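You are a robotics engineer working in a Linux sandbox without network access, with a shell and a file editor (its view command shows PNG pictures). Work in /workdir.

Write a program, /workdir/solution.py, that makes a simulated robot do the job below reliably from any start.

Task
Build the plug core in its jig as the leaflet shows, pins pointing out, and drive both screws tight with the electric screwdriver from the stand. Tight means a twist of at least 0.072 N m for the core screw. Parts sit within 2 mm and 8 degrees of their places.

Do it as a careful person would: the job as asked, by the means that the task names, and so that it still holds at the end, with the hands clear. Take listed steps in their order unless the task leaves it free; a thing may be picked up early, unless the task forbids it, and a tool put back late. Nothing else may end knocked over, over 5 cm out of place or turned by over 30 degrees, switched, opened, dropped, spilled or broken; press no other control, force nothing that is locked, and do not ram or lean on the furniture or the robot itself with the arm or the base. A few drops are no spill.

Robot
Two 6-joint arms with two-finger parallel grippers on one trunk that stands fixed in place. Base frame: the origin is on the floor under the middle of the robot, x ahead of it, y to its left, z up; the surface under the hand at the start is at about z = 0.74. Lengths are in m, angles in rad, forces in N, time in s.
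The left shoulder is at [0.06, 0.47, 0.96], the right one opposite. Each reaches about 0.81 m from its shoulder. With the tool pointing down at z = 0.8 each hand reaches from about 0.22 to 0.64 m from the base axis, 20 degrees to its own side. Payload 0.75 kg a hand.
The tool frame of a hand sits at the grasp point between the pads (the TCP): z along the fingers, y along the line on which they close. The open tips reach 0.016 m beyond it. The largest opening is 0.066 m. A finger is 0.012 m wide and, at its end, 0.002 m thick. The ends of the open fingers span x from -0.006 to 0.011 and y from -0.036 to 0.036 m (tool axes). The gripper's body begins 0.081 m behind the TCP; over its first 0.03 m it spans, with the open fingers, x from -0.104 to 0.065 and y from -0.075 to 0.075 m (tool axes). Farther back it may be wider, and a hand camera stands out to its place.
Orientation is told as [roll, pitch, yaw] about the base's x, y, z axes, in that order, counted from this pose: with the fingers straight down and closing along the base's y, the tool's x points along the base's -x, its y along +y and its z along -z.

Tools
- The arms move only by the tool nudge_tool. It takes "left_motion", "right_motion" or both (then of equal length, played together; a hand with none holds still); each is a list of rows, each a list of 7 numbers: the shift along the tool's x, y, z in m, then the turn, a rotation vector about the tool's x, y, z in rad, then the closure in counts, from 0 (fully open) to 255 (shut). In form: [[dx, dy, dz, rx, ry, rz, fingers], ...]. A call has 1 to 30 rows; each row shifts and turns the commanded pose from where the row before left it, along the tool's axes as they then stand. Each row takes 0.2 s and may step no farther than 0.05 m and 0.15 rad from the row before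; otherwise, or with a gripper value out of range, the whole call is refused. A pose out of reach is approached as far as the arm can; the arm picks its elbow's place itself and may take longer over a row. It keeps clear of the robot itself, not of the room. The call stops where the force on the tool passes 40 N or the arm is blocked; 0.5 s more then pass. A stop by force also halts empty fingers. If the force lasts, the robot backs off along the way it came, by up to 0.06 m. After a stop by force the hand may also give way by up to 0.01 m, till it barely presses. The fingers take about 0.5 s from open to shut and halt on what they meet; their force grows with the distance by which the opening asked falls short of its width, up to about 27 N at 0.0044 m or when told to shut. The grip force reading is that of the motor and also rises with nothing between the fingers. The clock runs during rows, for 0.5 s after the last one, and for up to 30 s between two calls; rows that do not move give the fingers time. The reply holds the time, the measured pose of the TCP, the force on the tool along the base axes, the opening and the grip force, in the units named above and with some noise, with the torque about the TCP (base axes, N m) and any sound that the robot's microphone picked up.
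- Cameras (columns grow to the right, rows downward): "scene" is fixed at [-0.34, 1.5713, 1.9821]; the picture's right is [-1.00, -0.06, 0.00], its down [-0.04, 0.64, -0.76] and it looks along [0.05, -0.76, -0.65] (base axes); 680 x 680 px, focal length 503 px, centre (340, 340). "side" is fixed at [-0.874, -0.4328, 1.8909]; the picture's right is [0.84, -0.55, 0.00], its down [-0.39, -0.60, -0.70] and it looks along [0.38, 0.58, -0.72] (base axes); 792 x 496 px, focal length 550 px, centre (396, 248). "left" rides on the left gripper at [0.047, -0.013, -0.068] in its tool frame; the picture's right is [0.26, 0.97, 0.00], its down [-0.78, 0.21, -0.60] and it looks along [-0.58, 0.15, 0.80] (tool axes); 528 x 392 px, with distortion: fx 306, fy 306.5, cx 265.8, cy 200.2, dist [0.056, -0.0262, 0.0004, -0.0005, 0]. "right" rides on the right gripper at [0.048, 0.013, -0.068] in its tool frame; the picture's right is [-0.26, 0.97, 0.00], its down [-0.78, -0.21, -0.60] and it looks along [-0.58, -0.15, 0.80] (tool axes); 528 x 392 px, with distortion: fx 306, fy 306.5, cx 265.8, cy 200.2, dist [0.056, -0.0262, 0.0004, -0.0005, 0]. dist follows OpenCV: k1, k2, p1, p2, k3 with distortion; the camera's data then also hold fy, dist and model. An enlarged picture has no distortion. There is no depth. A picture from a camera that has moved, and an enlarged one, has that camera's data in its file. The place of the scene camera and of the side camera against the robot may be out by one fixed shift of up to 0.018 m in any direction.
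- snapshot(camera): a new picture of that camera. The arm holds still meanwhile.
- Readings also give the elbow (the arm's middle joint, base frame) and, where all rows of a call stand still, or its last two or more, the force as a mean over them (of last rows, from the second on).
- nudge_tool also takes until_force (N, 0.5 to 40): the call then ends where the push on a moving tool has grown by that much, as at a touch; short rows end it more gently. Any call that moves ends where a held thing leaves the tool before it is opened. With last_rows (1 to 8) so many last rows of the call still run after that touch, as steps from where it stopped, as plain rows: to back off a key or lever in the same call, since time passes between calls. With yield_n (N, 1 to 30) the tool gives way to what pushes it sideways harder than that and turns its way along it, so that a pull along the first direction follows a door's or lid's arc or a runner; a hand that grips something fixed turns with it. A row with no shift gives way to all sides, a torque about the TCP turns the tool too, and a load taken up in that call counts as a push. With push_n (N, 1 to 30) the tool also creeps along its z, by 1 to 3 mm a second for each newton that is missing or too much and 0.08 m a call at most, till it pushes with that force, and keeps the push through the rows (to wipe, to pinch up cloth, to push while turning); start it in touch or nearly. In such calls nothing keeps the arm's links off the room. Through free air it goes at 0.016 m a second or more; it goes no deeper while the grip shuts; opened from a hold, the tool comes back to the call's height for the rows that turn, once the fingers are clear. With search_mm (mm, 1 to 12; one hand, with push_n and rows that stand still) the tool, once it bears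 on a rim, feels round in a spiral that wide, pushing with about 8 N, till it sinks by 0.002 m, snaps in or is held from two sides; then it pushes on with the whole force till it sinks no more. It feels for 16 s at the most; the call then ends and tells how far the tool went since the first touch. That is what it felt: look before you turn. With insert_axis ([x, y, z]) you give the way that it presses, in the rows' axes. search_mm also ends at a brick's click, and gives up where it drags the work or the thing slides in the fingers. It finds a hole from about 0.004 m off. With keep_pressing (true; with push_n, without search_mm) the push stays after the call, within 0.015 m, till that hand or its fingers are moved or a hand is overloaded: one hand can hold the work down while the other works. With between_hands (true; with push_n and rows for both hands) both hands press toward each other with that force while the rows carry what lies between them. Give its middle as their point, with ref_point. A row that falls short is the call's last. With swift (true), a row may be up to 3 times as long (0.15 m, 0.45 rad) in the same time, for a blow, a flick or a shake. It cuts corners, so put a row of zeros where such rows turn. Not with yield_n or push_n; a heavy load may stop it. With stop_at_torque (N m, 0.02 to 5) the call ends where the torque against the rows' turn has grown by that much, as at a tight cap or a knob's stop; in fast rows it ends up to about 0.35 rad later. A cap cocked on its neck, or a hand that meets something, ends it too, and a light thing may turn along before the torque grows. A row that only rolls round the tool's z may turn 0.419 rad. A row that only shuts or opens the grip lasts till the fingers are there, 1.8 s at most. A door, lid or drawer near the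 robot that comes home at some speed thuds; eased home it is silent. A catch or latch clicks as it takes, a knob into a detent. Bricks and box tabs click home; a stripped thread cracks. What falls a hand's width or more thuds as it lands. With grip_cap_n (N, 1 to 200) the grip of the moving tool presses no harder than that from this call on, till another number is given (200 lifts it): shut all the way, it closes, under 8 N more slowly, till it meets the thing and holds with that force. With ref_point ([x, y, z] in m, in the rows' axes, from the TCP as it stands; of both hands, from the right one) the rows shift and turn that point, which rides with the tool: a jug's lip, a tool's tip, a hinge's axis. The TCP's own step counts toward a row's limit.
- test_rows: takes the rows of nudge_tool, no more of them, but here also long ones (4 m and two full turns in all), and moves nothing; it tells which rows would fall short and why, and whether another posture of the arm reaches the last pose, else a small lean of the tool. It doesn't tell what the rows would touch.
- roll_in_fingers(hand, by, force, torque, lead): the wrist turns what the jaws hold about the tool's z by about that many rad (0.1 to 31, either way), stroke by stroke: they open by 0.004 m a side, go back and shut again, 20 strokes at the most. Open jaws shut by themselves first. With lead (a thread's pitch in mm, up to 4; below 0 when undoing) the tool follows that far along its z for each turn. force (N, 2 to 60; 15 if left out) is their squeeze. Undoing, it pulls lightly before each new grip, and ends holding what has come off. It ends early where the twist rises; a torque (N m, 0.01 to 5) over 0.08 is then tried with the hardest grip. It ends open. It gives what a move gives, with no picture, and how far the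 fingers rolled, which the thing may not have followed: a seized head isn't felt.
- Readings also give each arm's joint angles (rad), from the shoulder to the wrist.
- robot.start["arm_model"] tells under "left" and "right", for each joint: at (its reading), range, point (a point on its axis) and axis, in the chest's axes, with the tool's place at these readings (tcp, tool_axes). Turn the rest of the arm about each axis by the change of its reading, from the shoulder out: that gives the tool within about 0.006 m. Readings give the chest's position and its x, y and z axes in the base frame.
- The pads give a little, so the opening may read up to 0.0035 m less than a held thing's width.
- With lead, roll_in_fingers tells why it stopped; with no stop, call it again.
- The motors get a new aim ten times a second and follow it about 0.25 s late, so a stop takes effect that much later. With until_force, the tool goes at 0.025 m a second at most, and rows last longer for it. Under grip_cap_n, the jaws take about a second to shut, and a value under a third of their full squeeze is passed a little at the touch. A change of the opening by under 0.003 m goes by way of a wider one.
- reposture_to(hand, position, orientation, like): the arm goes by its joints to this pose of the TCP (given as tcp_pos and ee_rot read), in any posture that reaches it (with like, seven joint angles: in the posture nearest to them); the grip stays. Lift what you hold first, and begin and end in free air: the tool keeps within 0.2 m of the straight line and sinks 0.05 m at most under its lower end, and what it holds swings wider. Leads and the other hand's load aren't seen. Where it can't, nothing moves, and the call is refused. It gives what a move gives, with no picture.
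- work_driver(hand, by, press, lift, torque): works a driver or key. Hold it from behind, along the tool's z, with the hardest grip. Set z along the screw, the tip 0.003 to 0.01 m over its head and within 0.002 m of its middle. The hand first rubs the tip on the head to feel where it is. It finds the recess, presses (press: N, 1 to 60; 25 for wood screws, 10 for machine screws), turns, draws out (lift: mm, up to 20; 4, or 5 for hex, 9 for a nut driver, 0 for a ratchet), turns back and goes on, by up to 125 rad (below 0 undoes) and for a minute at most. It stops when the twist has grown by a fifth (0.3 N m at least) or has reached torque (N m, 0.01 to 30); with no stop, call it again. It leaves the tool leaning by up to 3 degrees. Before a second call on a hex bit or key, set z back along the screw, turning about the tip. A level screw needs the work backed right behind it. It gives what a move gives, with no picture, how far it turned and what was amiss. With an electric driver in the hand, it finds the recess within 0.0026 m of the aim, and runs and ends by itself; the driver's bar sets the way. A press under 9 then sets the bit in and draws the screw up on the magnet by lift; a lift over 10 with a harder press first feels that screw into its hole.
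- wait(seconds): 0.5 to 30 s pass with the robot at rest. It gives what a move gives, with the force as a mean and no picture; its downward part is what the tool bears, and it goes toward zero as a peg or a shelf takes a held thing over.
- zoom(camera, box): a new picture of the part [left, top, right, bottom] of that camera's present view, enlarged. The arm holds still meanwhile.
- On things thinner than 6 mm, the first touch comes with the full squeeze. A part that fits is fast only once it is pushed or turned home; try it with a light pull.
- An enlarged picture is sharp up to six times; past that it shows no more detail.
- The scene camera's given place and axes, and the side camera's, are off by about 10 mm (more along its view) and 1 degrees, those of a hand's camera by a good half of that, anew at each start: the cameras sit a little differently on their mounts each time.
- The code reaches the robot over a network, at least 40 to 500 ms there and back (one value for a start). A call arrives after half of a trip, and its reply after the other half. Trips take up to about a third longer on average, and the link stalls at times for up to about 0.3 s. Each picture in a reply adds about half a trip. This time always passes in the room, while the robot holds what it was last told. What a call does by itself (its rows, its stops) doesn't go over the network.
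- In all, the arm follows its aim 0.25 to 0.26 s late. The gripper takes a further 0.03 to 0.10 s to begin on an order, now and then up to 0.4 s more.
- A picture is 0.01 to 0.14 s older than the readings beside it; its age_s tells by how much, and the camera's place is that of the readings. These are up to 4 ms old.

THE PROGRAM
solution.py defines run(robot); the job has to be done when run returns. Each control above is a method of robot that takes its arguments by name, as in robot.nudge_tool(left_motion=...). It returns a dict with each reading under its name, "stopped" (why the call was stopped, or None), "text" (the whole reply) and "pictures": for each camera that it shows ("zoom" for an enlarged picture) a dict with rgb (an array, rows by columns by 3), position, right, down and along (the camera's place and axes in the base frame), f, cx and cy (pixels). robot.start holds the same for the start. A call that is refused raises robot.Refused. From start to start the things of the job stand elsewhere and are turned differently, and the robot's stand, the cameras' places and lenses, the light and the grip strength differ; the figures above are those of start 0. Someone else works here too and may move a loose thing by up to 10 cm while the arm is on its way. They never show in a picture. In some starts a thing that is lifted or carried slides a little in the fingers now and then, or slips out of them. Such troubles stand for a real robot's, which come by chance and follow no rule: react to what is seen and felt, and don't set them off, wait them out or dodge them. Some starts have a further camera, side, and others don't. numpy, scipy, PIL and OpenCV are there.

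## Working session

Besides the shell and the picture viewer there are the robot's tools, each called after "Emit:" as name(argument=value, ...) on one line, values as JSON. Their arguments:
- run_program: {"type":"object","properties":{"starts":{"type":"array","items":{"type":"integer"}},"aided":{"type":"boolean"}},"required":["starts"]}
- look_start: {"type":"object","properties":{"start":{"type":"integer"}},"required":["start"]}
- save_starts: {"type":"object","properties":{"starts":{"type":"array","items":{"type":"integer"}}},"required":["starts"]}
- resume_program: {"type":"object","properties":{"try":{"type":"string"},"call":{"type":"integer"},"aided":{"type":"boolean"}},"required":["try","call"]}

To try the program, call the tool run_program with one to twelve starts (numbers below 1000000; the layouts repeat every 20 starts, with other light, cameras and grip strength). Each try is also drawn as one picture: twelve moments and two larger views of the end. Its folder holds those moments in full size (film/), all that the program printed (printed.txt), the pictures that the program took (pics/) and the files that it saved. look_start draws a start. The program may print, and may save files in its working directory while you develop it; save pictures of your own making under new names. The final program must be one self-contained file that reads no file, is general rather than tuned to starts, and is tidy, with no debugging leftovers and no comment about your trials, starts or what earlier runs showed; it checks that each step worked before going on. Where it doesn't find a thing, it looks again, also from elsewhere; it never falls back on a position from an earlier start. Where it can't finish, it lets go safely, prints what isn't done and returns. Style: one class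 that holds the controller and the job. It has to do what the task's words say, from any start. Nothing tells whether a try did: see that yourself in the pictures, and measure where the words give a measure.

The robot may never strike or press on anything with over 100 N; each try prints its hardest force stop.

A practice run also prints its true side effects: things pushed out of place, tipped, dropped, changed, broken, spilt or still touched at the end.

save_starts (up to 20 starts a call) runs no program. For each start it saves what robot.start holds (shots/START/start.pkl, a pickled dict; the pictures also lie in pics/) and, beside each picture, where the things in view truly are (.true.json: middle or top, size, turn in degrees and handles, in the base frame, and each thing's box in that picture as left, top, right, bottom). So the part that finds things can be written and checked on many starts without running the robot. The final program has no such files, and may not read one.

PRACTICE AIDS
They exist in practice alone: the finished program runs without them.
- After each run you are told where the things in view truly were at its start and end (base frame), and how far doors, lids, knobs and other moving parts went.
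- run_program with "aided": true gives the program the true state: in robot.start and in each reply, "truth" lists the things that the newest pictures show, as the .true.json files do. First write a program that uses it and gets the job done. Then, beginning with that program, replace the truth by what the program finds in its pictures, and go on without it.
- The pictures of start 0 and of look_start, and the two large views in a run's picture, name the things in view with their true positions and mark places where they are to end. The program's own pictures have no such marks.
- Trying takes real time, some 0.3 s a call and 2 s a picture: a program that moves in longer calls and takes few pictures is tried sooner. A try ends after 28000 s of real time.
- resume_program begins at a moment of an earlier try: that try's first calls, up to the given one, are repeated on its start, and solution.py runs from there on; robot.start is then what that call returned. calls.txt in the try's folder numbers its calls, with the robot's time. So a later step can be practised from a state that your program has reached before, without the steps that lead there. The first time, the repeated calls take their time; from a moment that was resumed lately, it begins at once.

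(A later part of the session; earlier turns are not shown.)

```bash
cd /workdir && sed -n 270,520p src/f_handle.py
```

```text
            self.approach(hand, raised(self.tool(hand), 3 * MM), tolerance=1 * MM, tries=3)
            self.set_fingers(hand, 0)
        if not -min(2.5, width / 2) < self.opening(hand) - width < 1.5:
            self.set_fingers(hand, max(self.opening(hand), width) + 6)
            if self.setbacks and name in SEATS and self.base[name] not in HANDS:
                self.forget(name)
            raise InterruptedError(f"the fingers missed the {name}")
        off = step_between(self.pose_of(name) @ grip, self.tool(hand)) * (1, 0, 1, 0, 1, 0)
        self.note_carried(name, hand, self.tool(hand) @ inverse(moved(grip, off)))

    def rise(self, hand, gently, height):
        tool = self.tool(hand)
        self.approach(hand, raised(tool, gently), tolerance=2 * MM, stride=4 * MM, tries=1)
        self.approach(hand, raised(tool, height), tolerance=4 * MM, stride=HOVER, tries=1)

    def draw_out(self, hand, point=TIP):
        """Lifts the hand with a shake and no sideways load, for what it holds would else drag the work along."""
        self.relax(hand)
        tool = self.tool(hand)
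        self.stir(hand, [raised(tool, height * MM) for height in range(11)], [0.8 * MM] * 10 + [0], point)
        self.steer(hand, [self.joints_for(hand, raised(tool, 30 * MM))], False)

    def confirm(self, hand, name, radius):
        """Looks at a thing that is to be taken, and forgets its place if it is not there."""
        for width in (radius, 2 * radius):
            seen = self.look_at(hand, name, width)
            if name in seen:
                return
        self.forget(next(other for other in self.stack_under(name) if other not in (*seen, *BOLTED, *self.done)))
        raise InterruptedError(f"the {name} is not where it was")

    def pick(self, name, hand, grip, width, skew):
        def goal(height):
            return raised(self.pose_of(name) @ grip @ skewed(skew), height)

        self.open_round(hand, name, goal(12 * MM), width, (5, 10, 15, 24))
        self.travel(hand, goal(HOVER))
        for radius, height, tolerance in ((0.06, 16 * MM, 1.5 * MM), (0.035, 11 * MM, 0.8 * MM)):
            self.confirm(hand, name, radius)
            if np.isinf(self.reach_costs(hand, goal(3 * MM)[None], width, self.obstacles(name), 5 * MM)):
                raise InterruptedError(f"there is no room for that grip on the {name}")
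            self.approach(hand, goal(height), tolerance=tolerance, stride=12 * MM, tries=4)
        self.open_round(hand, name, goal(0), width, (5, 7, 10, 13))
        overlap = (apply(self.pose_of(name), SHAPES[kind_of(name)]["points"])[:, 2].max()
                   - apply(goal(0), TIP_CORNERS)[:, 2].min())
        self.lower(hand, goal(-4 * MM if overlap < 5 * MM else -0.5 * MM))
        self.relax(hand)
        self.pinch(hand, name, grip, width)
        self.rise(hand, 9 * MM, HOVER)

    def turn_over(self, name):
        """Passes a part that was taken upside down to the other hand, which comes at it from the opposite side."""
        def goal(gap):
            return self.pose_of(name) @ table["pose"][grip] @ at(0, 0, -gap)

        giver, table = self.base[name], GRIPS[kind_of(name)]
        taker, takings = HANDS[giver == "left"], self.local[name] @ table["pose"]
        level = hand_pose(MEETING_POINT, np.sign(SHOULDERS[taker][1]) * 90 * DEG, 90 * DEG)
        offers = np.array([level @ frame(about_z(roll * DEG)) for roll in range(0, 360, 15)])
        costs = [strain(self.joints_for(giver, offer)) + strain(self.joints_for(taker, offer @ takings))
                 + table["cost"] + 10 * takings[:, 1, 1] ** 2 - 2 * (offer @ takings)[:, 2, 0] for offer in offers]
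        offer, grip = np.unravel_index(np.argmin(costs), np.shape(costs))
        self.travel(giver, offers[offer])
        self.set_fingers(taker, OPEN)
        self.travel(taker, goal(60))
        for gap in (30, 0):
            if not self.study(taker, self.picture(taker, self.middle_of(name), 0.05), {name: OFFERED}):
                raise InterruptedError(f"the {name} cannot be made out in the other hand")
            self.approach(taker, goal(gap), tolerance=1.5 * MM, tries=3)
        self.pinch(taker, name, table["pose"][grip], table["width"][grip])
        self.set_fingers(giver, OPEN)
        self.approach(giver, self.tool(giver) @ at(0, 0, -60), tolerance=5 * MM, tries=1, stride=15 * MM)

    def let_go(self, name, hand):
        """Opens the fingers without letting the arm spring down or aside."""
        self.relax(hand)
        self.open_round(hand, name, self.tool(hand), self.opening(hand), (5, 7, 10))

    def put_down(self, name, hand):
        """Sets the held part on the table so that it can be taken better, or else just as it hangs."""
        def goal(height):
            return raised(stops[choice], height) @ inverse(self.local[name])

        self.measure_hold(name, self.pose_of(name))
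        rests = [*resting_poses(kind_of(name)), laid_down(kind_of(name), FINGERS_DOWN @ self.local[name][:3, :3])]
        stops, costs, _ = self.stopovers(name, rests)
        costs = np.minimum(costs, 60)
        costs[-len(stops) // len(rests):] = 80
        for look in (True, False):
            choice = self.easiest(name, stops, costs, 2 * MM if look else 5 * MM)
            choice = self.easiest(name, stops, costs, 20 * MM) if choice is None else choice
            if choice is None:
                raise RuntimeError(f"the {name} cannot be set down")
            self.travel(hand, goal(HOVER))
            if look:
                self.scan(hand)
        self.approach(hand, goal(6 * MM), tolerance=1.5 * MM, stride=12 * MM, tries=3)
        self.lower(hand, goal(-5 * MM))
        self.let_go(name, hand)
        self.forget(name)
        self.rise(hand, 12 * MM, HOVER + 15 * MM)
        self.set_fingers(hand, OPEN)

    def stir(self, hand, poses, radii, point=TIP):
        """Leads the tool through poses while the wrist circles a point of it by the given radii."""
        angles = 1.15 * np.arange(len(poses))
        sideways = np.linalg.pinv(arm_jacobian(hand, self.joints[hand], point)[[0, 1, 5], 3:], 0.05)[:, :2]
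        circles = np.c_[np.cos(angles), np.sin(angles)] * np.array(radii)[:, None] @ sideways.T
        self.steer(hand, self.joints_for(hand, np.array(poses)), False, np.pad(circles, ((0, 0), (3, 0))))

    def over_seat(self, name, level, slide=(0, 0), dip=(0, 0)):
        """The part's pose at a level (mm) over its seat, slid aside (mm) and dipped toward one corner."""
        base, seat = SEATS[name]
        tilt = np.array(ENTRY_TILTS[kind_of(name)]) * (-dip[1], dip[0]) * DEG
        return moved(self.pose_of(base) @ seat, np.r_[np.r_[slide, level] * MM, tilt, 0])

    def off_seat(self, name):
        return apply(inverse(self.over_seat(name, 0)), self.pose_of(name)[:3, 3]) / MM

    def feel_in(self, name, hand, dip):
        """Sets the held part on the rim of its seat with one corner dipping in, and slides it till it sinks.

        It comes down along the camera's line of sight, on which its place is least well known.
        """
        def goal(*place):
            return self.over_seat(name, *place) @ inverse(self.local[name])

        def on_sight(distance):
            return goal(rim + distance * sight[2], distance * sight[:2] - 0.9 * corner, dip)

        depth, corner, point = SEAT_DEPTHS[kind_of(name)], np.sign(dip), self.local[name][:3, 3]
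        sight = unit(apply(inverse(self.over_seat(name, depth)), self.camera(hand)[:3, 3]))
        rim, push, circles = depth + 0.3, np.zeros(2), [0.8 * MM] * 6 + [0]
        self.approach(hand, raised(on_sight(2), 2.5 * MM), point, 0.6 * MM, 4)
        for distance in (2, 0, -2):
            self.lower(hand, raised(on_sight(distance), -0.5 * MM), point)
        self.lower(hand, goal(depth - 5, self.off_seat(name)[:2], dip), point)
        rim = self.off_seat(name)[2]
        for slide in (0, 0.7, 1.4, 2, 2):
            off, force = self.off_seat(name), self.force(hand)
            if off[2] < max(rim - 2.5, depth - 4, 1.5) or length(force[:2]) > 6.5:
                break
            push += 0.4 * (slide * corner - off[:2]) * (length(force[:2]) < 4)
            self.load[hand] = np.clip(self.load[hand] - 0.4 * (TOUCH - force[2]), -3, 0)
            self.stir(hand, [goal(off[2] - 2, slide * corner + push, dip)] * 7, circles, point)
        self.load[hand], off = 0, self.off_seat(name)
        self.stir(hand, [goal(off[2] - 1.5, off[:2], dip * share) for share in np.linspace(1, 0, 7)], circles, point)
        levels = np.arange(depth - GUIDED + 1)
        room = self.clearance(hand, np.array([goal(level) for level in levels]), self.opening(hand), self.obstacles())
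        self.lower(hand, goal(min(levels[room > 0], default=levels[-1]) - 2, self.off_seat(name)[:2]), point)

    def insert(self, name, hand, symmetry):
        """Tries to put the held part into its seat, that way round, and lets go if it sinks."""
        def sees_it(radius):
            return self.sees_held(name, base, self.over_seat(name, depth + 8)[:3, 3], radius + size_of(name) / 3)

        base, depth = SEATS[name][0], SEAT_DEPTHS[kind_of(name)]
        self.local[name] = self.local[name] @ inverse(symmetry)
        dips = lattice((1, -1, 0.3, -0.3), (1, -1, 0.3, -0.3), [0])[:, :2]
        costs = 10 * (2 - abs(dips).sum(1))
        for _ in range(4):
            if name in POCKETS and not self.measure_hold(name, self.over_seat(name, HOVER / MM)):
                break
            choice = self.easiest(name, [self.over_seat(name, depth - GUIDED, dip=dip) for dip in dips], costs)
            if choice is None:
                break
            costs[choice] += 9
            self.travel(hand, self.over_seat(name, HOVER / MM) @ inverse(self.local[name]))
            if not sees_it(0.05) and name not in POCKETS:
                break
            above = self.over_seat(name, depth + 10, dip=dips[choice])
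            self.approach(hand, above @ inverse(self.local[name]), self.local[name][:3, 3], 1.5 * MM, 3, 15 * MM)
            if not sees_it(0.03):
                break
            self.feel_in(name, hand, dips[choice])
            if self.off_seat(name)[2] < depth - (3 if name in POCKETS else 1.5):
                self.let_go(name, hand)
                self.note_seated(name, *SEATS[name])
                self.rise(hand, 9 * MM, 25 * MM)
                self.set_fingers(hand, OPEN)
                return True
            self.draw_out(hand)
        return False

    def sits_right(self, hand, name):
        picture = self.picture(hand, self.middle_of(name), 0.045)
        self.local[name] = self.socket[name]
        seen = self.study(hand, picture, {**self.doubts_about(hand, name), name: UNPROVEN})
        off = step_between(self.socket[name], self.local[name])
        self.local[name] = self.socket[name]
        askew = length(off[3:5 if name in SCREWS else 6]) > (9 if name in POCKETS else 5) * DEG
        return seen.get(name, 0) > 0.7 and length(off[:3]) < 1.8 * MM and not askew

    def is_seen_seated(self, name):
        """Whether a part sits as noted, seen aslant; a new screw, which may just lie so, is seen from two sides."""
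        def is_proven_by(hand):
            side = unit(middle - self.camera(hand)[:3, 3])
            if all(side @ other < np.cos(20 * DEG) for other in sides) and self.sits_right(hand, name):
                sides.append(side)
            return len(sides) > (name in SCREWS and name not in self.done)

        middle, sides = self.middle_of(name), []
        for hand in sorted(set(self.mount) - self.parked):
            sight = middle - self.camera(hand)[:3, 3]
            in_view = length(sight) < 0.18 and unit(sight) @ self.camera(hand)[:3, 2] > 0.8
            if in_view and unit(sight)[2] > -np.cos(18 * DEG) and is_proven_by(hand):
                return True
        for hand, pose in self.views_of(middle, 0.14, (10, 0, 25))[:5 if name in self.done or sides else 3]:
            self.travel(hand, pose)
            if is_proven_by(hand):
                return True
        return False

    def is_home(self, name):
        """Looks whether a part sits home, and keeps the list of those that do."""
        self.note_seated(name, *SEATS[name])
        if self.is_seen_seated(name):
            self.done.add(name)
        else:
            self.done.discard(name)
            self.forget(name)
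        return name in self.done

    def fit(self, name):
        """Brings a part from wherever it is into its seat."""
        place = self.middle_of(name) if name in self.base else self.last_seen.get(name, UP)
        at_seat = name in self.done or length((place - self.over_seat(name, 0)[:3, 3])[:2]) < 10 * MM
        if at_seat and self.base.get(name) not in HANDS and self.is_home(name):
            return
        for _ in range(4):
            if self.base.get(name) not in HANDS:
                self.locate(name)
                self.pick(name, *self.plan_grip(name))
            if name not in POCKETS and self.local[name][2, 2] > 0.5:
                self.turn_over(name)
            hand, choice = self.base[name], self.easiest(name, self.goals_of(name))
            if choice is None or not self.insert(name, hand, symmetries(kind_of(name))[choice]):
                self.put_down(name, hand)
            elif self.is_home(name):
                return
            if choice is not None and name in STEPS:
                self.mend(name)
        raise InterruptedError(f"the {name} does not go home")

    def mend(self, name):
        """Sees to it that the parts before this one, as far as they show, still sit home."""
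        for earlier in STEPS[STEPS.index("cover") if name in SCREWS else 0:STEPS.index(name)]:
            self.persist(self.fit, earlier)
```

```bash
cd /workdir && cat src/g_drive.py src/z_run.py; cat dev/x.py dev/drop.py dev/full.py
```

```text
    # ------------------------------------------------------------ the screwdriver

    def head_of(self, name):
        return apply(self.pose_of(name), SCREW_LENGTH * MM * UP)

    def driver_is_away(self):
        return self.base.get("driver") == "stand" and abs(yaw_of(self.socket["driver"])) < 20 * DEG

    def take_driver(self):
        """Takes the driver from the side, so that the camera looks down its shaft; returns the hand that has it."""
        if self.base.get("driver") in HANDS:
            return self.base["driver"]
        self.locate("driver")
        hand, grip, width, skew = self.plan_grip("driver")
        if self.socket["driver"] is None:
            self.pick("driver", hand, grip, width, skew)
            if grip[2, 0] < 0.88:
                self.put_down("driver", hand)
                raise InterruptedError("the driver had to be moved before it can be taken properly")
            return hand
        self.set_fingers(hand, OPEN)
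        self.travel(hand, self.pose_of("driver") @ grip @ at(0, 0, -50))
        for tolerance in (2 * MM, 1 * MM):
            seen = self.look_at(hand, "stand", 0.11)
            if "driver" not in seen:
                if self.setbacks % 4 == 3:
                    self.forget("driver" if seen else "stand")
                raise InterruptedError("the driver cannot be made out in its stand")
            self.approach(hand, self.pose_of("driver") @ grip, tolerance=tolerance, tries=4, stride=15 * MM)
        self.pinch(hand, "driver", grip, width)
        self.approach(hand, raised(self.tool(hand), 0.08), self.bit(), 3 * MM, 2)
        return hand

    def bit(self):
        return self.local["driver"][:3, 3]

    def see_bit(self, target):
        """Measures how the driver sits in the fingers and where the target is under its bit."""
        if not self.sees_held("driver", target, apply(self.pose_of("driver"), 0.06 * UP), 0.05):
            raise InterruptedError(f"the driver cannot be made out over the {target}")

    def bit_sight(self):
        """The line from the bit to the camera, per unit of height; pictures tell little of places along it."""
        sight = self.camera(self.base["driver"])[:3, 3] - self.pose_of("driver")[:3, 3]
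        return sight / sight[2]

    def over_screw(self, name, attitude, offset):
        """The tool's pose that has the bit at an offset (mm) from the top of the screw's head."""
        return frame(attitude[:3, :3], self.head_of(name) + offset * MM) @ inverse(self.local["driver"])

    def off_screw(self, name):
        return (self.pose_of("driver")[:3, 3] - self.head_of(name)) / MM

    def sees_bit_in(self, name):
        """Whether the bit, which bears on something and so is about as high as the head, is in its recess."""
        self.see_bit("cover")
        too_high = (self.off_screw(name)[2] + RECESS_DEPTH) * MM
        self.estimate[self.slots[self.base["driver"]][14:]] -= too_high * self.bit_sight()
        return length(self.off_screw(name)[:2]) < 2.2

    def set_bit(self, name, hand, attitude):
        """Brings the bit down on the screw's head along the line of sight, and stirs till it drops into the recess."""
        def on_sight(level):
            return self.over_screw(name, attitude, level * self.bit_sight())

        self.travel(hand, self.over_screw(name, attitude, 20 * UP))
        for _ in range(3):
            for level, tolerance in ((8, 1.7 * MM), (4, 0.7 * MM)):
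                self.see_bit("cover")
                self.approach(hand, on_sight(level), self.bit(), tolerance)
            while level > -9 and self.force(hand)[2] < TOUCH:
                level -= 1.5
                self.lower(hand, on_sight(level), self.bit())
            self.load[hand] = -2.5
            self.stir(hand, [raised(on_sight(self.off_screw(name)[2]), -3 * MM)] * 8, [MM] * 7 + [0], self.bit())
            if self.sees_bit_in(name):
                return
            self.draw_out(hand, self.bit())
        raise InterruptedError(f"the bit does not find the head of the {name}")

    def run_down(self, name, hand, attitude):
        """Presses, which starts the motor, for twice the time that the screw needs to run down and come tight."""
        self.note_seated(name, "cover", SEATS[name][1] @ at(0, 0, -SCREW_TRAVEL))
        joints, force, firm = self.joints_for(hand, self.over_screw(name, attitude, -5 * UP)), DRIVING_PRESS, 0
        self.press(hand, joints, force / 4)
        self.press(hand, joints, force, 8)
        for _ in range(9):
            was_firm = self.force(hand)[2] > DRIVING_PRESS - 3
            force += np.clip(DRIVING_PRESS - self.force(hand)[2], -2, 3)
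            self.press(hand, joints, force, 6)
            firm += was_firm and self.force(hand)[2] > DRIVING_PRESS - 2
            if firm == 4 or self.off_screw(name)[2] < -13 or force > 1.7 * DRIVING_PRESS:
                break
        for force in (5, 1):
            self.press(hand, self.joints[hand], force)
        if firm < 4 or not self.sees_bit_in(name):
            raise InterruptedError(f"the bit has not stayed firmly in the {name}")

    def drive(self, name):
        """Drives one screw; after a mishap it begins with a look at the core and a fresh grip on the driver."""
        if self.setbacks:
            self.return_driver()
            self.settle_core()
        hand, attitudes = self.take_driver(), self.goals_of("driver")
        choice = self.easiest("driver", attitudes, self.variety(len(attitudes)))
        if choice is None:
            raise InterruptedError("the driver does not get to the screws the way it is held")
        self.set_bit(name, hand, attitudes[choice])
        self.run_down(name, hand, attitudes[choice])
        self.draw_out(hand, self.bit())

    def stand_driver(self, hand):
        """Lets the held driver down into its stand, turned as nearly as it was as the hand can."""
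        def goal(level):
            return self.over_stand(level)[choice] @ inverse(self.local["driver"])

        choice = self.easiest("driver", self.over_stand(0), abs(DRIVER_TURNS) / 3)
        if choice is None:
            self.put_down("driver", hand)
            raise InterruptedError("the driver does not get to its stand the way it is held")
        self.travel(hand, goal(20))
        for level in (8, 4):
            self.see_bit("stand")
            self.approach(hand, goal(level), self.bit(), level * 0.25 * MM, 4)
        self.lower(hand, goal(-12), self.bit(), 4 * MM, 2.5 * TOUCH)
        if length(gap_between(self.tool(hand), goal(-14), self.bit())[:3]) > 7.5 * MM:
            raise InterruptedError("the bit missed the hole of the stand")
        self.approach(hand, goal(-60), self.bit(), 3 * MM, 1)
        self.approach(hand, goal(-64.5), tolerance=1 * MM, tries=3, stride=2.5 * MM)
        for opening in (self.opening(hand) + 3, OPEN):
            self.set_fingers(hand, opening)
        self.note_seated("driver", "stand", DRIVER_SOCKET @ frame(about_z(DRIVER_TURNS[choice] * DEG)))
        self.approach(hand, self.tool(hand) @ at(0, 0, -55), tolerance=5 * MM, tries=1, stride=15 * MM)
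        seen = self.look_at(hand, "stand", 0.11)
        if seen and "driver" not in seen:
            self.forget("driver")
            raise InterruptedError("the driver does not stand in its stand")

    def return_driver(self):
        for _ in range(4):
            if not self.driver_is_away():
                self.stand_driver(self.take_driver())

    def settle_core(self):
        """Sees to it that the closed core still lies in its jig."""
        if "cover" in self.base and not self.is_seen_seated("cover"):
            self.forget("shell")
            self.last_seen["core"], self.large_parts = self.last_seen["shell"], ("core",)
        if "core" in self.large_parts:
            self.persist(self.fit, "core")
            self.forget("core")
            self.large_parts = ("shell", "cover")
            for name in STEPS:
                self.note_seated(name, SEATS[name][0], self.socket[name])

    # ------------------------------------------------------------ the job as a whole

    def get_clear(self):
        """After a mishap: lifts the hands off the work and notes what they have lost."""
        for hand in set(HANDS) - self.parked:
            held = next((name for name, base in self.base.items() if base == hand), None)
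            self.relax(hand)
            if apply(self.tool(hand), TIP)[2] < TABLE + (0.22 if held == "driver" else 0.06):
                self.draw_out(hand, self.bit() if held == "driver" else TIP)
            if held:
                self.set_fingers(hand, 0)
            if held and self.opening(hand) < 1:
                self.forget(held)
            if held not in self.base:
                self.set_fingers(hand, OPEN)
            elif held != "driver" and self.setbacks % 3 == 0:
                self.put_down(held, hand)

    def persist(self, step, *arguments):
        """Does a step; after a mishap, or a picture that no fit can deal with, gets clear and does it again."""
        before, self.setbacks = self.setbacks, 0
        while self.setbacks < 12:
            try:
                if self.setbacks:
                    self.get_clear()
                outcome, self.setbacks = step(*arguments), before
                return outcome
            except (InterruptedError, ValueError, cv2.error) as mishap:
                print("Mishap:", mishap)
                self.setbacks += 1
        raise RuntimeError("too many mishaps in one step")

    def work(self):
        self.persist(self.survey)
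        for name in (*FIXTURES, *self.large_parts):
            self.persist(self.find, name)
        for name in POCKETS:
            self.persist(self.locate, name)
        for name in STEPS:
            if name == "cover":
                self.mend(name)
            self.persist(self.fit, name)
        for _ in range(3):
            for name in self.loose:
                self.persist(self.drive, name)
            self.persist(self.return_driver)
            self.persist(self.settle_core)
            self.loose = [name for name in self.loose if not self.persist(self.is_seen_seated, name)]
            if not self.loose:
                return
        raise RuntimeError("a screw's head stays above the cover")

    def free_hands(self):
        """Puts away what the hands still hold, and takes them clear of the work."""
        for name, hand in list(self.base.items()):
            if hand in HANDS and name == "driver" and self.setbacks < 6:
                self.return_driver()
            elif hand in HANDS:
                self.put_down(name, hand)
        for hand in sorted(set(HANDS) - self.parked):
            self.park(hand)

    def run(self):
        for stage in (self.work, lambda: self.persist(self.free_hands)):
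            try:
                stage()
            except Exception as trouble:
                print("Cannot go on:", trouble)
        undone = [f"the {name} is not fitted" for name in STEPS if name not in self.done]
        undone += [f"the {name} is not tight" for name in self.loose]
        undone += ["the core is out of its jig"] * ("core" in self.large_parts)
        undone += ["the driver is not back in its stand"] * (not self.driver_is_away())
        print("Not done: " + "; ".join(undone) if undone else "The plug core is built and both screws are tight.")


def run(robot):
    PlugCoreJob(robot).run()
class X(Dev):
    limit=900; drops=3
    def mend(s,name): pass
    def insert(s,name,hand,symmetry):
        if name=='shell' and s.drops:
            s.drops-=1; g=shifted(s.tool(hand),.3*(s.over_seat(name,0)[:3,3]-s.middle_of(name))*(1,1,0)+UP*.012)
            s.travel(hand,g); log('DROP',name,s.middle_of(name)*1000); s.set_fingers(hand,OPEN); s.set_fingers(hand,0); raise InterruptedError('dropped '+name)
        return super().insert(name,hand,symmetry)
    def flip(s):
        s.locate('cover'); s.pick('cover',*s.plan_grip('cover'))
        old=GRIPS['cover']; GRIPS['cover']=dict(old,pose=UPSIDE_DOWN@old['pose'])
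        try: s.turn_over('cover')
        finally: GRIPS['cover']=old
        s.put_down('cover',s.base['cover'])
    def work(s):
        try:
            s.persist(s.survey)
            for n in FIXTURES: s.persist(s.find,n)
            s.persist(s.locate,'cutout')
            s.persist(s.fit,'shell')
            s.flip()
            s.persist(s.fit,'cover'); log('FINISHED')
        except Exception: log('FAILED',traceback.format_exc()); print(traceback.format_exc()[-300:]); s.checkpoint('failed')
def run(robot):
    X(Counted(robot)).work()
class Dropper(Dev):
    """dev only: lets two things fall once somewhere between their place and the seat"""
    dropped=None; limit=3300
    def maybe_drop(s,name,hand,to):
        if s.dropped is None:
            s.rng=np.random.default_rng(int(abs(s.estimate).sum()*1e6)%99991); s.dropped=set(STEPS)-set(s.rng.choice(STEPS,2,replace=False))|({'driver'} if s.rng.random()<0.6 else set())
        if name not in s.dropped:
            k=s.rng.uniform(0.0,1.0); to=to+np.r_[s.rng.normal(0,.03,2),0]
            for f in (1,.7,.4,0):
                g=shifted(s.tool(hand),f*k*(to-s.middle_of(name))*(1,1,0)+UP*.012)
                if np.isfinite(s.reach_costs(hand,g[None],s.opening(hand),s.obstacles())[0]): break
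            s.dropped.add(name); s.travel(hand,g); log('DROP',name,s.middle_of(name)*1000); s.set_fingers(hand,OPEN); s.set_fingers(hand,0); raise InterruptedError('dropped '+name)
    def insert(s,name,hand,symmetry):
        s.maybe_drop(name,hand,s.over_seat(name,0)[:3,3]); return super().insert(name,hand,symmetry)
    def set_bit(s,name,hand,attitude):
        s.maybe_drop('driver',hand,s.head_of(name)); return super().set_bit(name,hand,attitude)
def run(robot):
    Dropper(Counted(robot)).run()
def run(robot):
    Dev(Counted(robot)).run()
```

```bash
cd /workdir && cat dev/harness.py; cat dev/rep; cat dev/rep.py; cat dev/rep2.py; grep -n "def blobs" -A28 src/c_vision.py; grep -n "def outline_fits" -A40 src/c_vision.py
```

```text
# ---- development harness (not part of the final program)
import pickle, time, os, traceback, warnings
warnings.filterwarnings("ignore",message="Gimbal")
np.set_printoptions(precision=2,suppress=True,linewidth=200)
LOG=[None]; LAST=[None]; NCALL=[0]; JOB=[None]
def log(*a):
    if LOG[0] is None: LOG[0]=open('log.txt','w')
    print(f'[{NCALL[0]}]',*a,file=LOG[0],flush=True)
def ps(T): return '(%.1f %.1f %.1f | %.1f %.1f %.1f)'%(*(T[:3,3]*1000),*Rotation.from_matrix(T[:3,:3]).as_euler('xyz',degrees=True))
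def ss(v): return '(%.1f %.1f %.1f | %.1f %.1f %.1f)'%tuple(v/spread(1,1,1,1,1,1))
class Counted:
    def __init__(s,r): s.r=r; s.start=r.start; s.Refused=r.Refused; s.moves=[]
    def __getattr__(s,n):
        def f(**k):
            out=getattr(s.r,n)(**k); NCALL[0]+=1
            if out.get('stopped'): log('STOPPED',out['stopped'])
            t=out['text']
            if 'out of reach' in t: i=t.find('out of reach'); log('SHORT',t[i+40:i+240].split('\n')[0])
            for key in ('heard','sound','microphone'):
                if key in t.lower(): i=t.lower().find(key); log('SOUND',t[max(0,i-30):i+120].replace('\n',' ')); break
            if out.get('truth'):
                for q in out['truth']: TRUTH[q['name']]=q
                TRUTH['all']=out['truth']
            return out
        return f
TRUTH={}; T0=time.time()
_track=track
def track(picture,bodies,groups):
    out=_track(picture,bodies,groups); TRACKS.append((picture,bodies,groups,out)); return out
TRACKS=[]; GUESS=[]; _worth=worth
def worth(g): GUESS.append(g); return _worth(g)
def dump(tag):
    if not TRACKS: return ''
    picture,bodies,groups,out=max(TRACKS,key=lambda t:evidence(t[3][0])); TRACKS.clear()
    key=lambda m: next((k for k,v in SHAPES.items() if v['points'] is m['points']),None) or float(np.min(abs(m['points'][:,1]))*2000-.4)
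    strip=lambda B:[{**{k:v for k,v in b.items() if k!='edges'},'model':key(b['model'])} for b in B]
    with open('fits.pkl','ab') as f: pickle.dump(dict(n=NCALL[0],tag=tag,png=cv2.imencode('.jpg',picture['rgb'].astype('u1'),[1,97,cv2.IMWRITE_JPEG_SAMPLING_FACTOR,cv2.IMWRITE_JPEG_SAMPLING_FACTOR_444])[1],f=picture['f'],centre=picture['centre'],bodies=strip(bodies),groups=groups,out=strip(out[0])),f)
    return ' '.join('%s %.2f/%d %s'%(b['name'],b['match'],b['shown'],ss(out[1][b['name']]['step'])) for b in out[0] if b['fitted'] and b['shown']>0)
class Dev(PlugCoreJob):
    def study(s,hand,picture,doubts,*a,**k):
        TRACKS.clear(); r=super().study(hand,picture,doubts,*a,**k); log('  study',hand[0],dump('study')); return r
    def recognise(s,hand,wide,votes,point,name):
        TRACKS.clear(); t=time.process_time(); r=super().recognise(hand,wide,votes,point,name); log('  recognise',hand[0],name,point[:2]*1000,r,dump('recognise'),'%.1fs'%(time.process_time()-t)); return r
    def close_look(s,hand,name,point,reach):
        t=time.process_time(); look,g=super().close_look(hand,name,point,reach); TRACKS.clear()
        log('  close',hand[0],name,point*1000,[('F' if q['rest'] is not None else 'L')+'%.2f/%d'%(q['bodies'][0]['match'],q['bodies'][0]['shown']) for q in g[:3]],'%.1fs'%(time.process_time()-t))
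        B=look['bodies']+(g[0]['bodies'] if g else []); TRACKS.append((look,B,{},(B,{'sought':{'step':np.zeros(6)}}))); dump('close'); s.checkpoint('close',name=name,point=point,hand=hand,reach=reach); return look,g
    def identify(s,name,look,guesses):
        t=time.process_time(); GUESS.clear(); r=super().identify(name,look,guesses); TRACKS.clear()
        G=sorted({id(g):g for g in GUESS if len(g['bodies'])>1}.values(),key=_worth,reverse=True); mid=SHAPES[kind_of(name)]['points']; mid=(mid.max(0)+mid.min(0))/2
        log(' IDENT',name,r,'%.0fs'%(time.process_time()-t),*['%s%d %s %s t%.0f;'%('F' if g['rest'] is not None else 'L',_worth(g),np.array([b['match'] for b in g['bodies']]),(apply(g['pose'],mid)*1000).round(),np.arccos(np.clip(g['pose'][2,2],-1,1))/DEG) for g in G[:2]],
            'TRUE',[(*[round(v*1000) for v in q['centre']],q.get('tilt')) for q in TRUTH.get('all',[]) if q['name'].endswith(kind_of(name))]); return r
    def find_mount(s,hand):
        TRACKS.clear(); r=super().find_mount(hand); log('mount',hand,[('%.2f'%t[3][0][0]['match'],ss(t[3][1]['fingers']['step'])) for t in TRACKS]); dump('mount'); return r
    def send(s,hand,aims,**k):
        r=super().send(hand,aims,**k)
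        with open('moves.pkl','ab') as f: pickle.dump(dict(n=NCALL[0],hand=hand,rows=len(aims),aim=s.aim[hand],u=s.joints[hand],tool=s.tool(hand),bias=s.bias[hand],F=s.reading[hand+'_contact_force'],M=s.reading[hand+'_ft_torque'],w=s.opening(hand),t=s.reading['time_s'],held=[n for n,b in s.base.items() if b==hand]),f)
        return r
    def approach(s,hand,goal,point=TIP,*a,**k):
        n=NCALL[0]; r=super().approach(hand,goal,point,*a,**k); log('  approach',NCALL[0]-n,ss(gap_between(s.tool(hand),goal,point))); return r
    def reset_aim(s,hand):
        b,t=s.bias[hand],s.tool(hand); super().reset_aim(hand); log(' RESET',hand,b*1000,ss(gap_between(t,s.tool(hand),TIP)))
    def travel(s,hand,goal):
        r=super().travel(hand,goal); log(' travel',hand[0],s.joints[hand],ss(gap_between(s.tool(hand),goal,TIP))); return r
    def where(s,hand):
        n=next((n for n,b in s.base.items() if b==hand and n in SEATS and SEATS[n][0] in s.base),None)
        return ss(step_between(s.over_seat(n,0),s.pose_of(n))) if n else ''
    def stir(s,hand,poses,radii,point=TIP):
        super().stir(hand,poses,radii,point); log('    stir',s.where(hand),s.force(hand),'%.1f'%s.load[hand])
    def lower(s,hand,goal,point=TIP,*a,**k):
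        n=NCALL[0]; r=super().lower(hand,goal,point,*a,**k); log('  lower',NCALL[0]-n,ss(gap_between(s.tool(hand),goal,point)),s.force(hand),s.where(hand)); return r
    def plan_makeshift(s,name):
        log('MAKESHIFT',name); return super().plan_makeshift(name)
    def turn_over(s,name):
        log('TURN OVER',name); return super().turn_over(name)
    def plan_grip(s,name):
        t=time.process_time(); r=super().plan_grip(name); log('PLAN',name,r[0],'lean %.0f'%(np.arcsin((s.pose_of(name)@r[1])[2,0])/DEG),r[2:],'at',ps(s.pose_of(name)),s.base[name],'%.1fs'%(time.process_time()-t)); return r
    def put_down(s,name,hand):
        log('PUT DOWN',name); super().put_down(name,hand); log(' put at',s.last_seen[name]*1000)
    def feel_in(s,name,hand,dip):
        log(' FEEL',name,dip); return super().feel_in(name,hand,dip)
    def sees_held(s,name,*a):
        r=super().sees_held(name,*a); log('  held',r,s.where(s.base[name])); return r
    def sees_hold(s,name,picture):
        hand=s.base[name]; B,G=s.scene(hand,{name:HELD}); tl=lambda: np.arccos(np.clip(s.pose_of(name)[2,2],-1,1))/DEG; t0=tl()
        r=super().sees_hold(name,picture); TRACKS.clear(); TRACKS.append((picture,B,G,s.scene(hand,{name:HELD}))); dump('hold')
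        q=min([q for q in TRUTH.get('all',[]) if q['name'].endswith(kind_of(name))],key=lambda q:length(np.array(q['centre'])-s.middle_of(name)),default={})
        log('  HOLD',name,r,ss(step_between(G[name]['pose'],inverse(s.mount[hand])@s.local[name]@inverse([b for b in B if b['name']==name][0]['pose'])@G[name]['pose'])),'tilt %.0f>%.0f true %s'%(t0,tl(),q.get('tilt',0 if q else None))); return r
    def pinch(s,hand,name,grip,width):
        try: super().pinch(hand,name,grip,width)
        finally: log('  pinch',name,width,'%.1f'%s.opening(hand))
    def sits_right(s,hand,name):
        r=super().sits_right(hand,name); log(' SITS',name,r); return r
    def probe(s,tag):
        hand=s.base['driver']; p=s.picture(hand,apply(s.pose_of('driver'),(0,0,.003)),.012)
        B,G=s.scene(hand,{'driver':HELD}); TRACKS.clear(); TRACKS.append((p,B,G,(B,G))); dump(tag)
        log('S',tag,min(((s.pose_of('driver')[:3,3]-s.head_of(n))*1000 for n in SCREWS),key=length),s.reading[hand+'_contact_force'],[(q.get('pivot') or q['centre'],q.get('tilt'),q.get('yaw',q.get('now'))) for q in TRUTH.get('all',[]) if q['name'].endswith(('screw','shaft','driver'))])
    def sees_bit_in(s,name):
        r=super().sees_bit_in(name); s.probe('check'); return r
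    def press(s,hand,joints,force,rows=1):
        super().press(hand,joints,force,rows)
        if force>0: log('FELT %.1f'%force,s.force(hand),min((s.off_screw(n) for n in SCREWS),key=length))
    def persist(s,step,*a):
        def wrapped_step(*a):
            try: return step(*a)
            except InterruptedError as e: log('MISHAP',e); s.checkpoint('mishap'); raise
            except (ValueError,cv2.error) as e: log('MISHAP',traceback.format_exc()); s.checkpoint('mishap'); raise
        log('STEP',step.__name__,*a); r=super().persist(wrapped_step,*a); s.checkpoint(step.__name__); return r
    def checkpoint(s,tag,**extra):
        if tag in('fit','mishap','failed'): log('TRUTH',[(q['name'][-7:],*[round(v*1000) for v in q['centre']],q.get('yaw'),q.get('tilt')) for q in TRUTH.get('all',[]) if abs(q['centre'][1])<.46 and not q['name'].endswith(('leaflet','shaft',': o'))])
        log('CHECKPOINT',tag,'t=%.0f'%s.reading['time_s']); d={k:v for k,v in s.__dict__.items() if k not in('robot','overviews')}; d['reading']={k:v for k,v in s.reading.items() if k!='pictures'}
        d['lens']={h:dict(s.robot.start['pictures'][h],rgb=np.zeros((392,528,0))) for h in HANDS}
        d['extra']=extra; d['truth']=TRUTH.get('all'); pickle.dump(d,open(f'state{NCALL[0]}.pkl','wb'))
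    @classmethod
    def resume(cls,robot,run,n):
        s=cls.__new__(cls); d=pickle.load(open(f'/workdir/runs/{run}/state{n}.pkl','rb')); s.robot=Counted(robot); s.robot.start=dict(robot.start,pictures=d.pop('lens')); s.__dict__.update(d); s.overviews=[]; NCALL[0]=n; s.done={k for k in SEATS if s.base.get(k)==SEATS[k][0]}; s.loose=list(SCREWS); s.large_parts=d.get('large_parts',('shell','cover'))
        if 'core' not in s.slots: s.slots['core']=len(s.estimate)+np.arange(4); s.estimate=np.pad(s.estimate,(0,4)); s.covariance=np.pad(s.covariance,(0,4))
        return s
    @classmethod
    def auto(cls,robot):
        import glob
        for f in sorted(glob.glob('/workdir/runs/0[3-9]*/calls.txt'),reverse=True):
            d=os.path.dirname(f)
            for l in open(f):
                w=l.split()
                if len(w)>2 and w[0].isdigit() and abs(float(w[1])-robot.start['time_s'])<.11 and os.path.exists(f'{d}/state{w[0]}.pkl'):
                    if np.allclose(pickle.load(open(f'{d}/state{w[0]}.pkl','rb'))['reading']['right_tcp_pos'],robot.start['right_tcp_pos'],atol=.002): return cls.resume(robot,os.path.basename(d),int(w[0]))
    limit=2700
    def route_to(s,*a):
        if time.time()-T0>s.limit: raise RuntimeError('dev time limit')
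        return super().route_to(*a)
    def work(s):
        try: super().work(); log('FINISHED')
        except Exception: log('FAILED',traceback.format_exc()); print(traceback.format_exc()[-100:]); s.checkpoint('failed')
        s.report()
    def report(s):
        for n in s.base: log('MAP',n,s.base[n],ps(s.pose_of(n)))
        for h in HANDS: log('ERR',h,s.estimate[s.slots[h]][:8]/DEG,ss(s.estimate[s.slots[h]][8:14]),'bias',s.bias[h]*1000)
cd /workdir; export OMP_NUM_THREADS=1 OPENBLAS_NUM_THREADS=1; python dev/rep.py 0 >/tmp/o0 2>&1 & python dev/rep.py 1 >/tmp/o1 2>&1; wait; sort /tmp/o0 /tmp/o1
python -c "
import sys; sys.path[:0]=['dev']
from util import *
T=sum((pickle.load(open(f'/tmp/T{k}.pkl','rb')) for k in (0,1)),[]); save(T[:16],4)"
"""replay of scans after a large part was lost"""
import sys,re,os,time; sys.path[:0]=['/workdir','/workdir/dev']
from ov import *
from solution import *
import solution as S
import functools
@functools.cache
def files(d):
    ns=[int(l.split()[0]) for l in open(d+'/calls.txt') if l.split()[-1]=='zoom']; fs=sorted(glob.glob(d+'/pics/*_zoom.json'),key=lambda f:int(f.split('/')[-1].split('_')[0]))
    return dict(zip(ns,fs)) if len(ns)==len(fs) else {}
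def shot(d,n):
    j=json.load(open(files(d)[n])); j['n']=n; return j
def full(d,j): return dict(j,rgb=cv2.imread(files(d)[j['n']][:-4]+'png')[...,::-1].copy())
class Fake:
    def __init__(s,d,wide,same,lens): s.d,s.wide,s.same=d,wide,same; s.start={'pictures':lens}
    def zoom(s,camera,box):
        w=s.wide; k=528/(box[2]-box[0]); f,cx,cy=w['f']*k,(w['cx']-box[0])*k,(w['cy']-box[1])*k; im=np.zeros((392,528,3),'u1')
        for j in sorted(s.same,key=lambda j:j['f']):
            q=f/j['f']; M=np.array([[q,0,cx-.5-q*(j['cx']-.5)],[0,q,cy-.5-q*(j['cy']-.5)]])
            cv2.warpAffine(full(s.d,j)['rgb'],M,(528,392),im,cv2.INTER_CUBIC,cv2.BORDER_TRANSPARENT)
        return {'pictures':{'zoom':dict(w,rgb=im,f=f,cx=cx,cy=cy)}}
def cases(which=('shell','cover')):
    for d in sorted(glob.glob('/workdir/runs/0[3-9]*_start*')):
        if not os.path.exists(d+'/log.txt'): continue
        L=open(d+'/log.txt').read().split('\n'); held=None; st=None; seen=set(); cnt=0
        for l in L:
            m=re.match(r'\[(\d+)\] +(\S+) (.*)',l)
            if not m: continue
            n=int(m[1])
            if m[2]=='pinch': held=m[3].split()[0]; st=None
            if m[2]=='MISHAP' and held in which and st is None: st=n; cnt=0
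            if m[2]=='recognise' and st and m[3].split()[1] in which:
                w=next((k for k in range(n,n-14,-1) if k in files(d) and shot(d,k)['f']<340),None)
                if w and w not in seen and cnt<14: seen.add(w); cnt+=1; yield d,st,w,{'l':'left','r':'right'}[m[3][0]],held
def job(d,st,w,hand):
    j=PlugCoreJob.__new__(PlugCoreJob); D=pickle.load(open(f'{d}/state{st}.pkl','rb')); j.__dict__.update(D); W=shot(d,w); same=[W]
    while same[-1]["n"]+1 in files(d): same.append(shot(d,same[-1]['n']+1))
    j.robot=Fake(d,W,same,D['lens']); j.overviews=[]; j.large_parts=('shell','cover'); j.done=set(j.done)
    j.restart(j.slots[hand][14:],0,ARM_DOUBT[14:]); return j
if __name__=='__main__':
  T=[]; tally={}; part=int(sys.argv[1]); cv2.setNumThreads(1)
  for i,(d,st,w,hand,held) in enumerate(cases()):
    if (i%2!=part if len(sys.argv)<3 else f"{d.split('start')[1]}_{w}" not in sys.argv): continue
    j=job(d,st,w,hand)
    if not getattr(j,'truth',None): continue
    names=('shell','cover') if held=='shell' else ('cover',)
    for n in names:
        if n in j.base: j.forget(n)
    t=time.process_time(); wide,_=j.scan(hand); TRACKS.clear(); t=time.process_time()-t
    for n in names:
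        q=next((q for q in j.truth if q['name']=='core '+n),None)
        if not q: continue
        c=np.array(q['centre']); pc=apply(inverse(j.camera(hand)),c); px=project(wide,pc)
        ring=project(wide,apply(inverse(j.camera(hand)),c+np.c_[arc(25),np.zeros(24)]*MM)); own=render(wide,j.scene(hand,{})[0][:1],GREEN)[2]
        vis=np.mean((sample(own,ring,0)<0)&np.all((ring>0)&(ring<(528,392)),1))>.7 and length(pc)<.33
        if n in j.base:
            P=j.pose_of(n); pts=SHAPES[n]['points']; e=length(apply(P,(pts.max(0)+pts.min(0))/2)-c)*1000; tl=np.arccos(np.clip(P[2,2],-1,1))/DEG; dy=(np.arctan2(P[1,0],P[0,0])/DEG-q['yaw']+180)%360-180
            r='ok' if e<14 and abs(tl-(q.get('tilt') or 0))<12 and abs(dy)<15 else 'WRONG'; x='e%.0f tilt %.0f dy %.0f'%(e,tl,dy)
        else: r='miss' if vis else 'unseen'; x=''
        tally[r]=tally.get(r,0)+1
        if r in('WRONG','miss') or len(sys.argv)>2:
            print(d[14:17],f"{d.split('start')[1]}_{w}",n,r,'true tilt',q.get('tilt'),x,'%.0fs'%t)
            p=j.picture(hand,j.middle_of(n) if n in j.base else c,.06); T.append(cv2.resize(draw(p,j.scene(hand,{n:FAR} if n in j.base else {})[0],f"{d.split('start')[1]}_{w} {n} {r}"),None,fx=.7,fy=.7,interpolation=cv2.INTER_AREA))
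  print(tally); pickle.dump(T,open(f'/tmp/T{part}.pkl','wb'))
import sys; sys.path[:0]=['/workdir/dev']
from rep import *
T=[]; _bp=PlugCoreJob.best_pose
def bp(s,hand,picture,name,options,doubt):
    t=time.process_time(); b=_bp(s,hand,picture,name,options,doubt); C=s.camera(hand)
    def err(kind,pose):
        q=next(q for q in s.truth if q['name']=='core '+kind); P=C@pose; pts=SHAPES[kind]['points']
        return np.r_[(apply(P,(pts.max(0)+pts.min(0))/2)-q['centre'])*1000,np.arccos(np.clip(P[2,2],-1,1))/DEG-(q.get('tilt') or 0),(np.arctan2(P[1,0],P[0,0])/DEG-q['yaw']+180)%360-180].round().astype(int)
    E=[(length(err(k,p)),i,k,err(k,p)) for i,(k,_,p) in enumerate(options) if k==name]
    print('  ',name,len(options),'nearest',min(E,key=lambda e:e[0])[1:] if E else '','->',b['kind'],err(b['kind'],b['pose']),'%.2f/%d %.1fs'%(b['match'],b['shown'],time.process_time()-t))
    T.append(cv2.resize(draw(picture,[b],name),None,fx=.7,fy=.7,interpolation=cv2.INTER_AREA)); return b
PlugCoreJob.best_pose=bp
for d,st,w,hand,held in cases():
    if f"{d.split('start')[1]}_{w}" not in sys.argv: continue
    print(d[-3:],w); j=job(d,st,w,hand)
    for n in ('shell','cover') if held=='shell' else ('cover',):
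        if n in j.base: j.forget(n)
    j.scan(hand); TRACKS.clear()
save(T[:16],4)
289:def blobs(mask, discs):
290-    """Middle and length of each patch of a mask; discs must be wholly in view, and a long patch may be two of them."""
291-    for outline in cv2.findContours(np.uint8(mask), cv2.RETR_LIST, cv2.CHAIN_APPROX_NONE)[0]:
292-        whole = outline.min() > 0 and np.all(outline + 1 < mask.shape[::-1])
293-        if cv2.contourArea(outline, True) < -6 and (whole or not discs):
294-            corners = cv2.boxPoints(cv2.minAreaRect(outline))
295-            short, long = sorted(corners[[0, 2]] - corners[1], key=length)
296-            yield corners.mean(0), length(long) + 1
297-            if discs and length(long) > 1.35 * length(short):
298-                yield from ((corners.mean(0) + side * (long - unit(long) * length(short)), length(short))
299-                            for side in (-0.5, 0.5))
300-
301-
302-def edge_field(rgb):
303-    """At each pixel the strength of the edge, as a vector at twice its angle."""
304-    across, down = np.split(slopes_of({"rgb": rgb}, 0), 2, -1)
305-    return np.stack([np.sum(across ** 2 - down ** 2, -1), np.sum(2 * across * down, -1)], -1)
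306-
307-
308-def outline_fits(picture, votes, model, poses, reach):
309-    """Slides the model's outline in each pose over a map of votes; the poses so found, best first.
310-
311-    Where the edges of known things are marked in the picture, all its other edges vote too.
312-    """
313-    def cut(image):
314-        return cv2.warpAffine(cv2.GaussianBlur(image, (0, 0), 0.4 / scale), np.c_[np.eye(2) * scale, slack - corner],
315-                              (56 + 2 * slack,) * 2)
316-
317-    middle = model["points"].mean(0)
308:def outline_fits(picture, votes, model, poses, reach):
309-    """Slides the model's outline in each pose over a map of votes; the poses so found, best first.
310-
311-    Where the edges of known things are marked in the picture, all its other edges vote too.
312-    """
313-    def cut(image):
314-        return cv2.warpAffine(cv2.GaussianBlur(image, (0, 0), 0.4 / scale), np.c_[np.eye(2) * scale, slack - corner],
315-                              (56 + 2 * slack,) * 2)
316-
317-    middle = model["points"].mean(0)
318-    centre = apply(poses[0], middle)
319-    if centre[2] < 3 * NEAR:
320-        return []
321-    scale = 22 * centre[2] / picture["f"] / length(model["points"] - middle).max()
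322-    slack = int(reach / centre[2] * picture["f"] * scale) + 1
323-    corner = project(picture, centre) * scale - 28
324-    window = {"rgb": np.zeros((56, 56, 3)), "f": picture["f"] * scale, "centre": picture["centre"] * scale - corner}
325-    clues = cut(votes)
326-    if "known" in picture:
327-        clues = np.dstack([clues, edge_field(cut(picture["rgb"])) * cut(1 - picture["known"]["edges"])[..., None]])
328-    fits = []
329-    for pose in poses:
330-        colours, _, outline = render(window, [{"model": model, "pose": pose}], BLUE)
331-        pattern = (outline + 1) / max(np.sum(outline + 1), 1)
332-        if "known" in picture:
333-            pattern = np.dstack([0.12 * (outline + 1), edge_field(colours)])
334-            pattern /= 10 * length(pattern.ravel()) + 1
335-        _, score, _, place = cv2.minMaxLoc(cv2.matchTemplate(clues, pattern, cv2.TM_CCORR))
336-        shift = (np.array(place) - slack) * centre[2] / window["f"]
337-        fits.append((score, shifted(pose, np.r_[shift, 0])))
338-    return sorted(fits, key=lambda fit: -fit[0])
339-
340-
341-def fit_to_looks(looks, model, pose, doubt):
342-    """Fits one thing to pictures from several places; returns its pose and its body in each of them."""
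343-    middle = apply(pose, model["points"].mean(0))
344-    weights, pulls, found = np.zeros((6, 6)), np.zeros(6), []
345-    for look in looks:
346-        to_camera = inverse(look["camera"])
347-        pivot = facing(apply(to_camera, middle))
348-        body = {"name": "sought", "model": lit(model, pose), "pose": to_camera @ pose, "groups": ["sought"],
```

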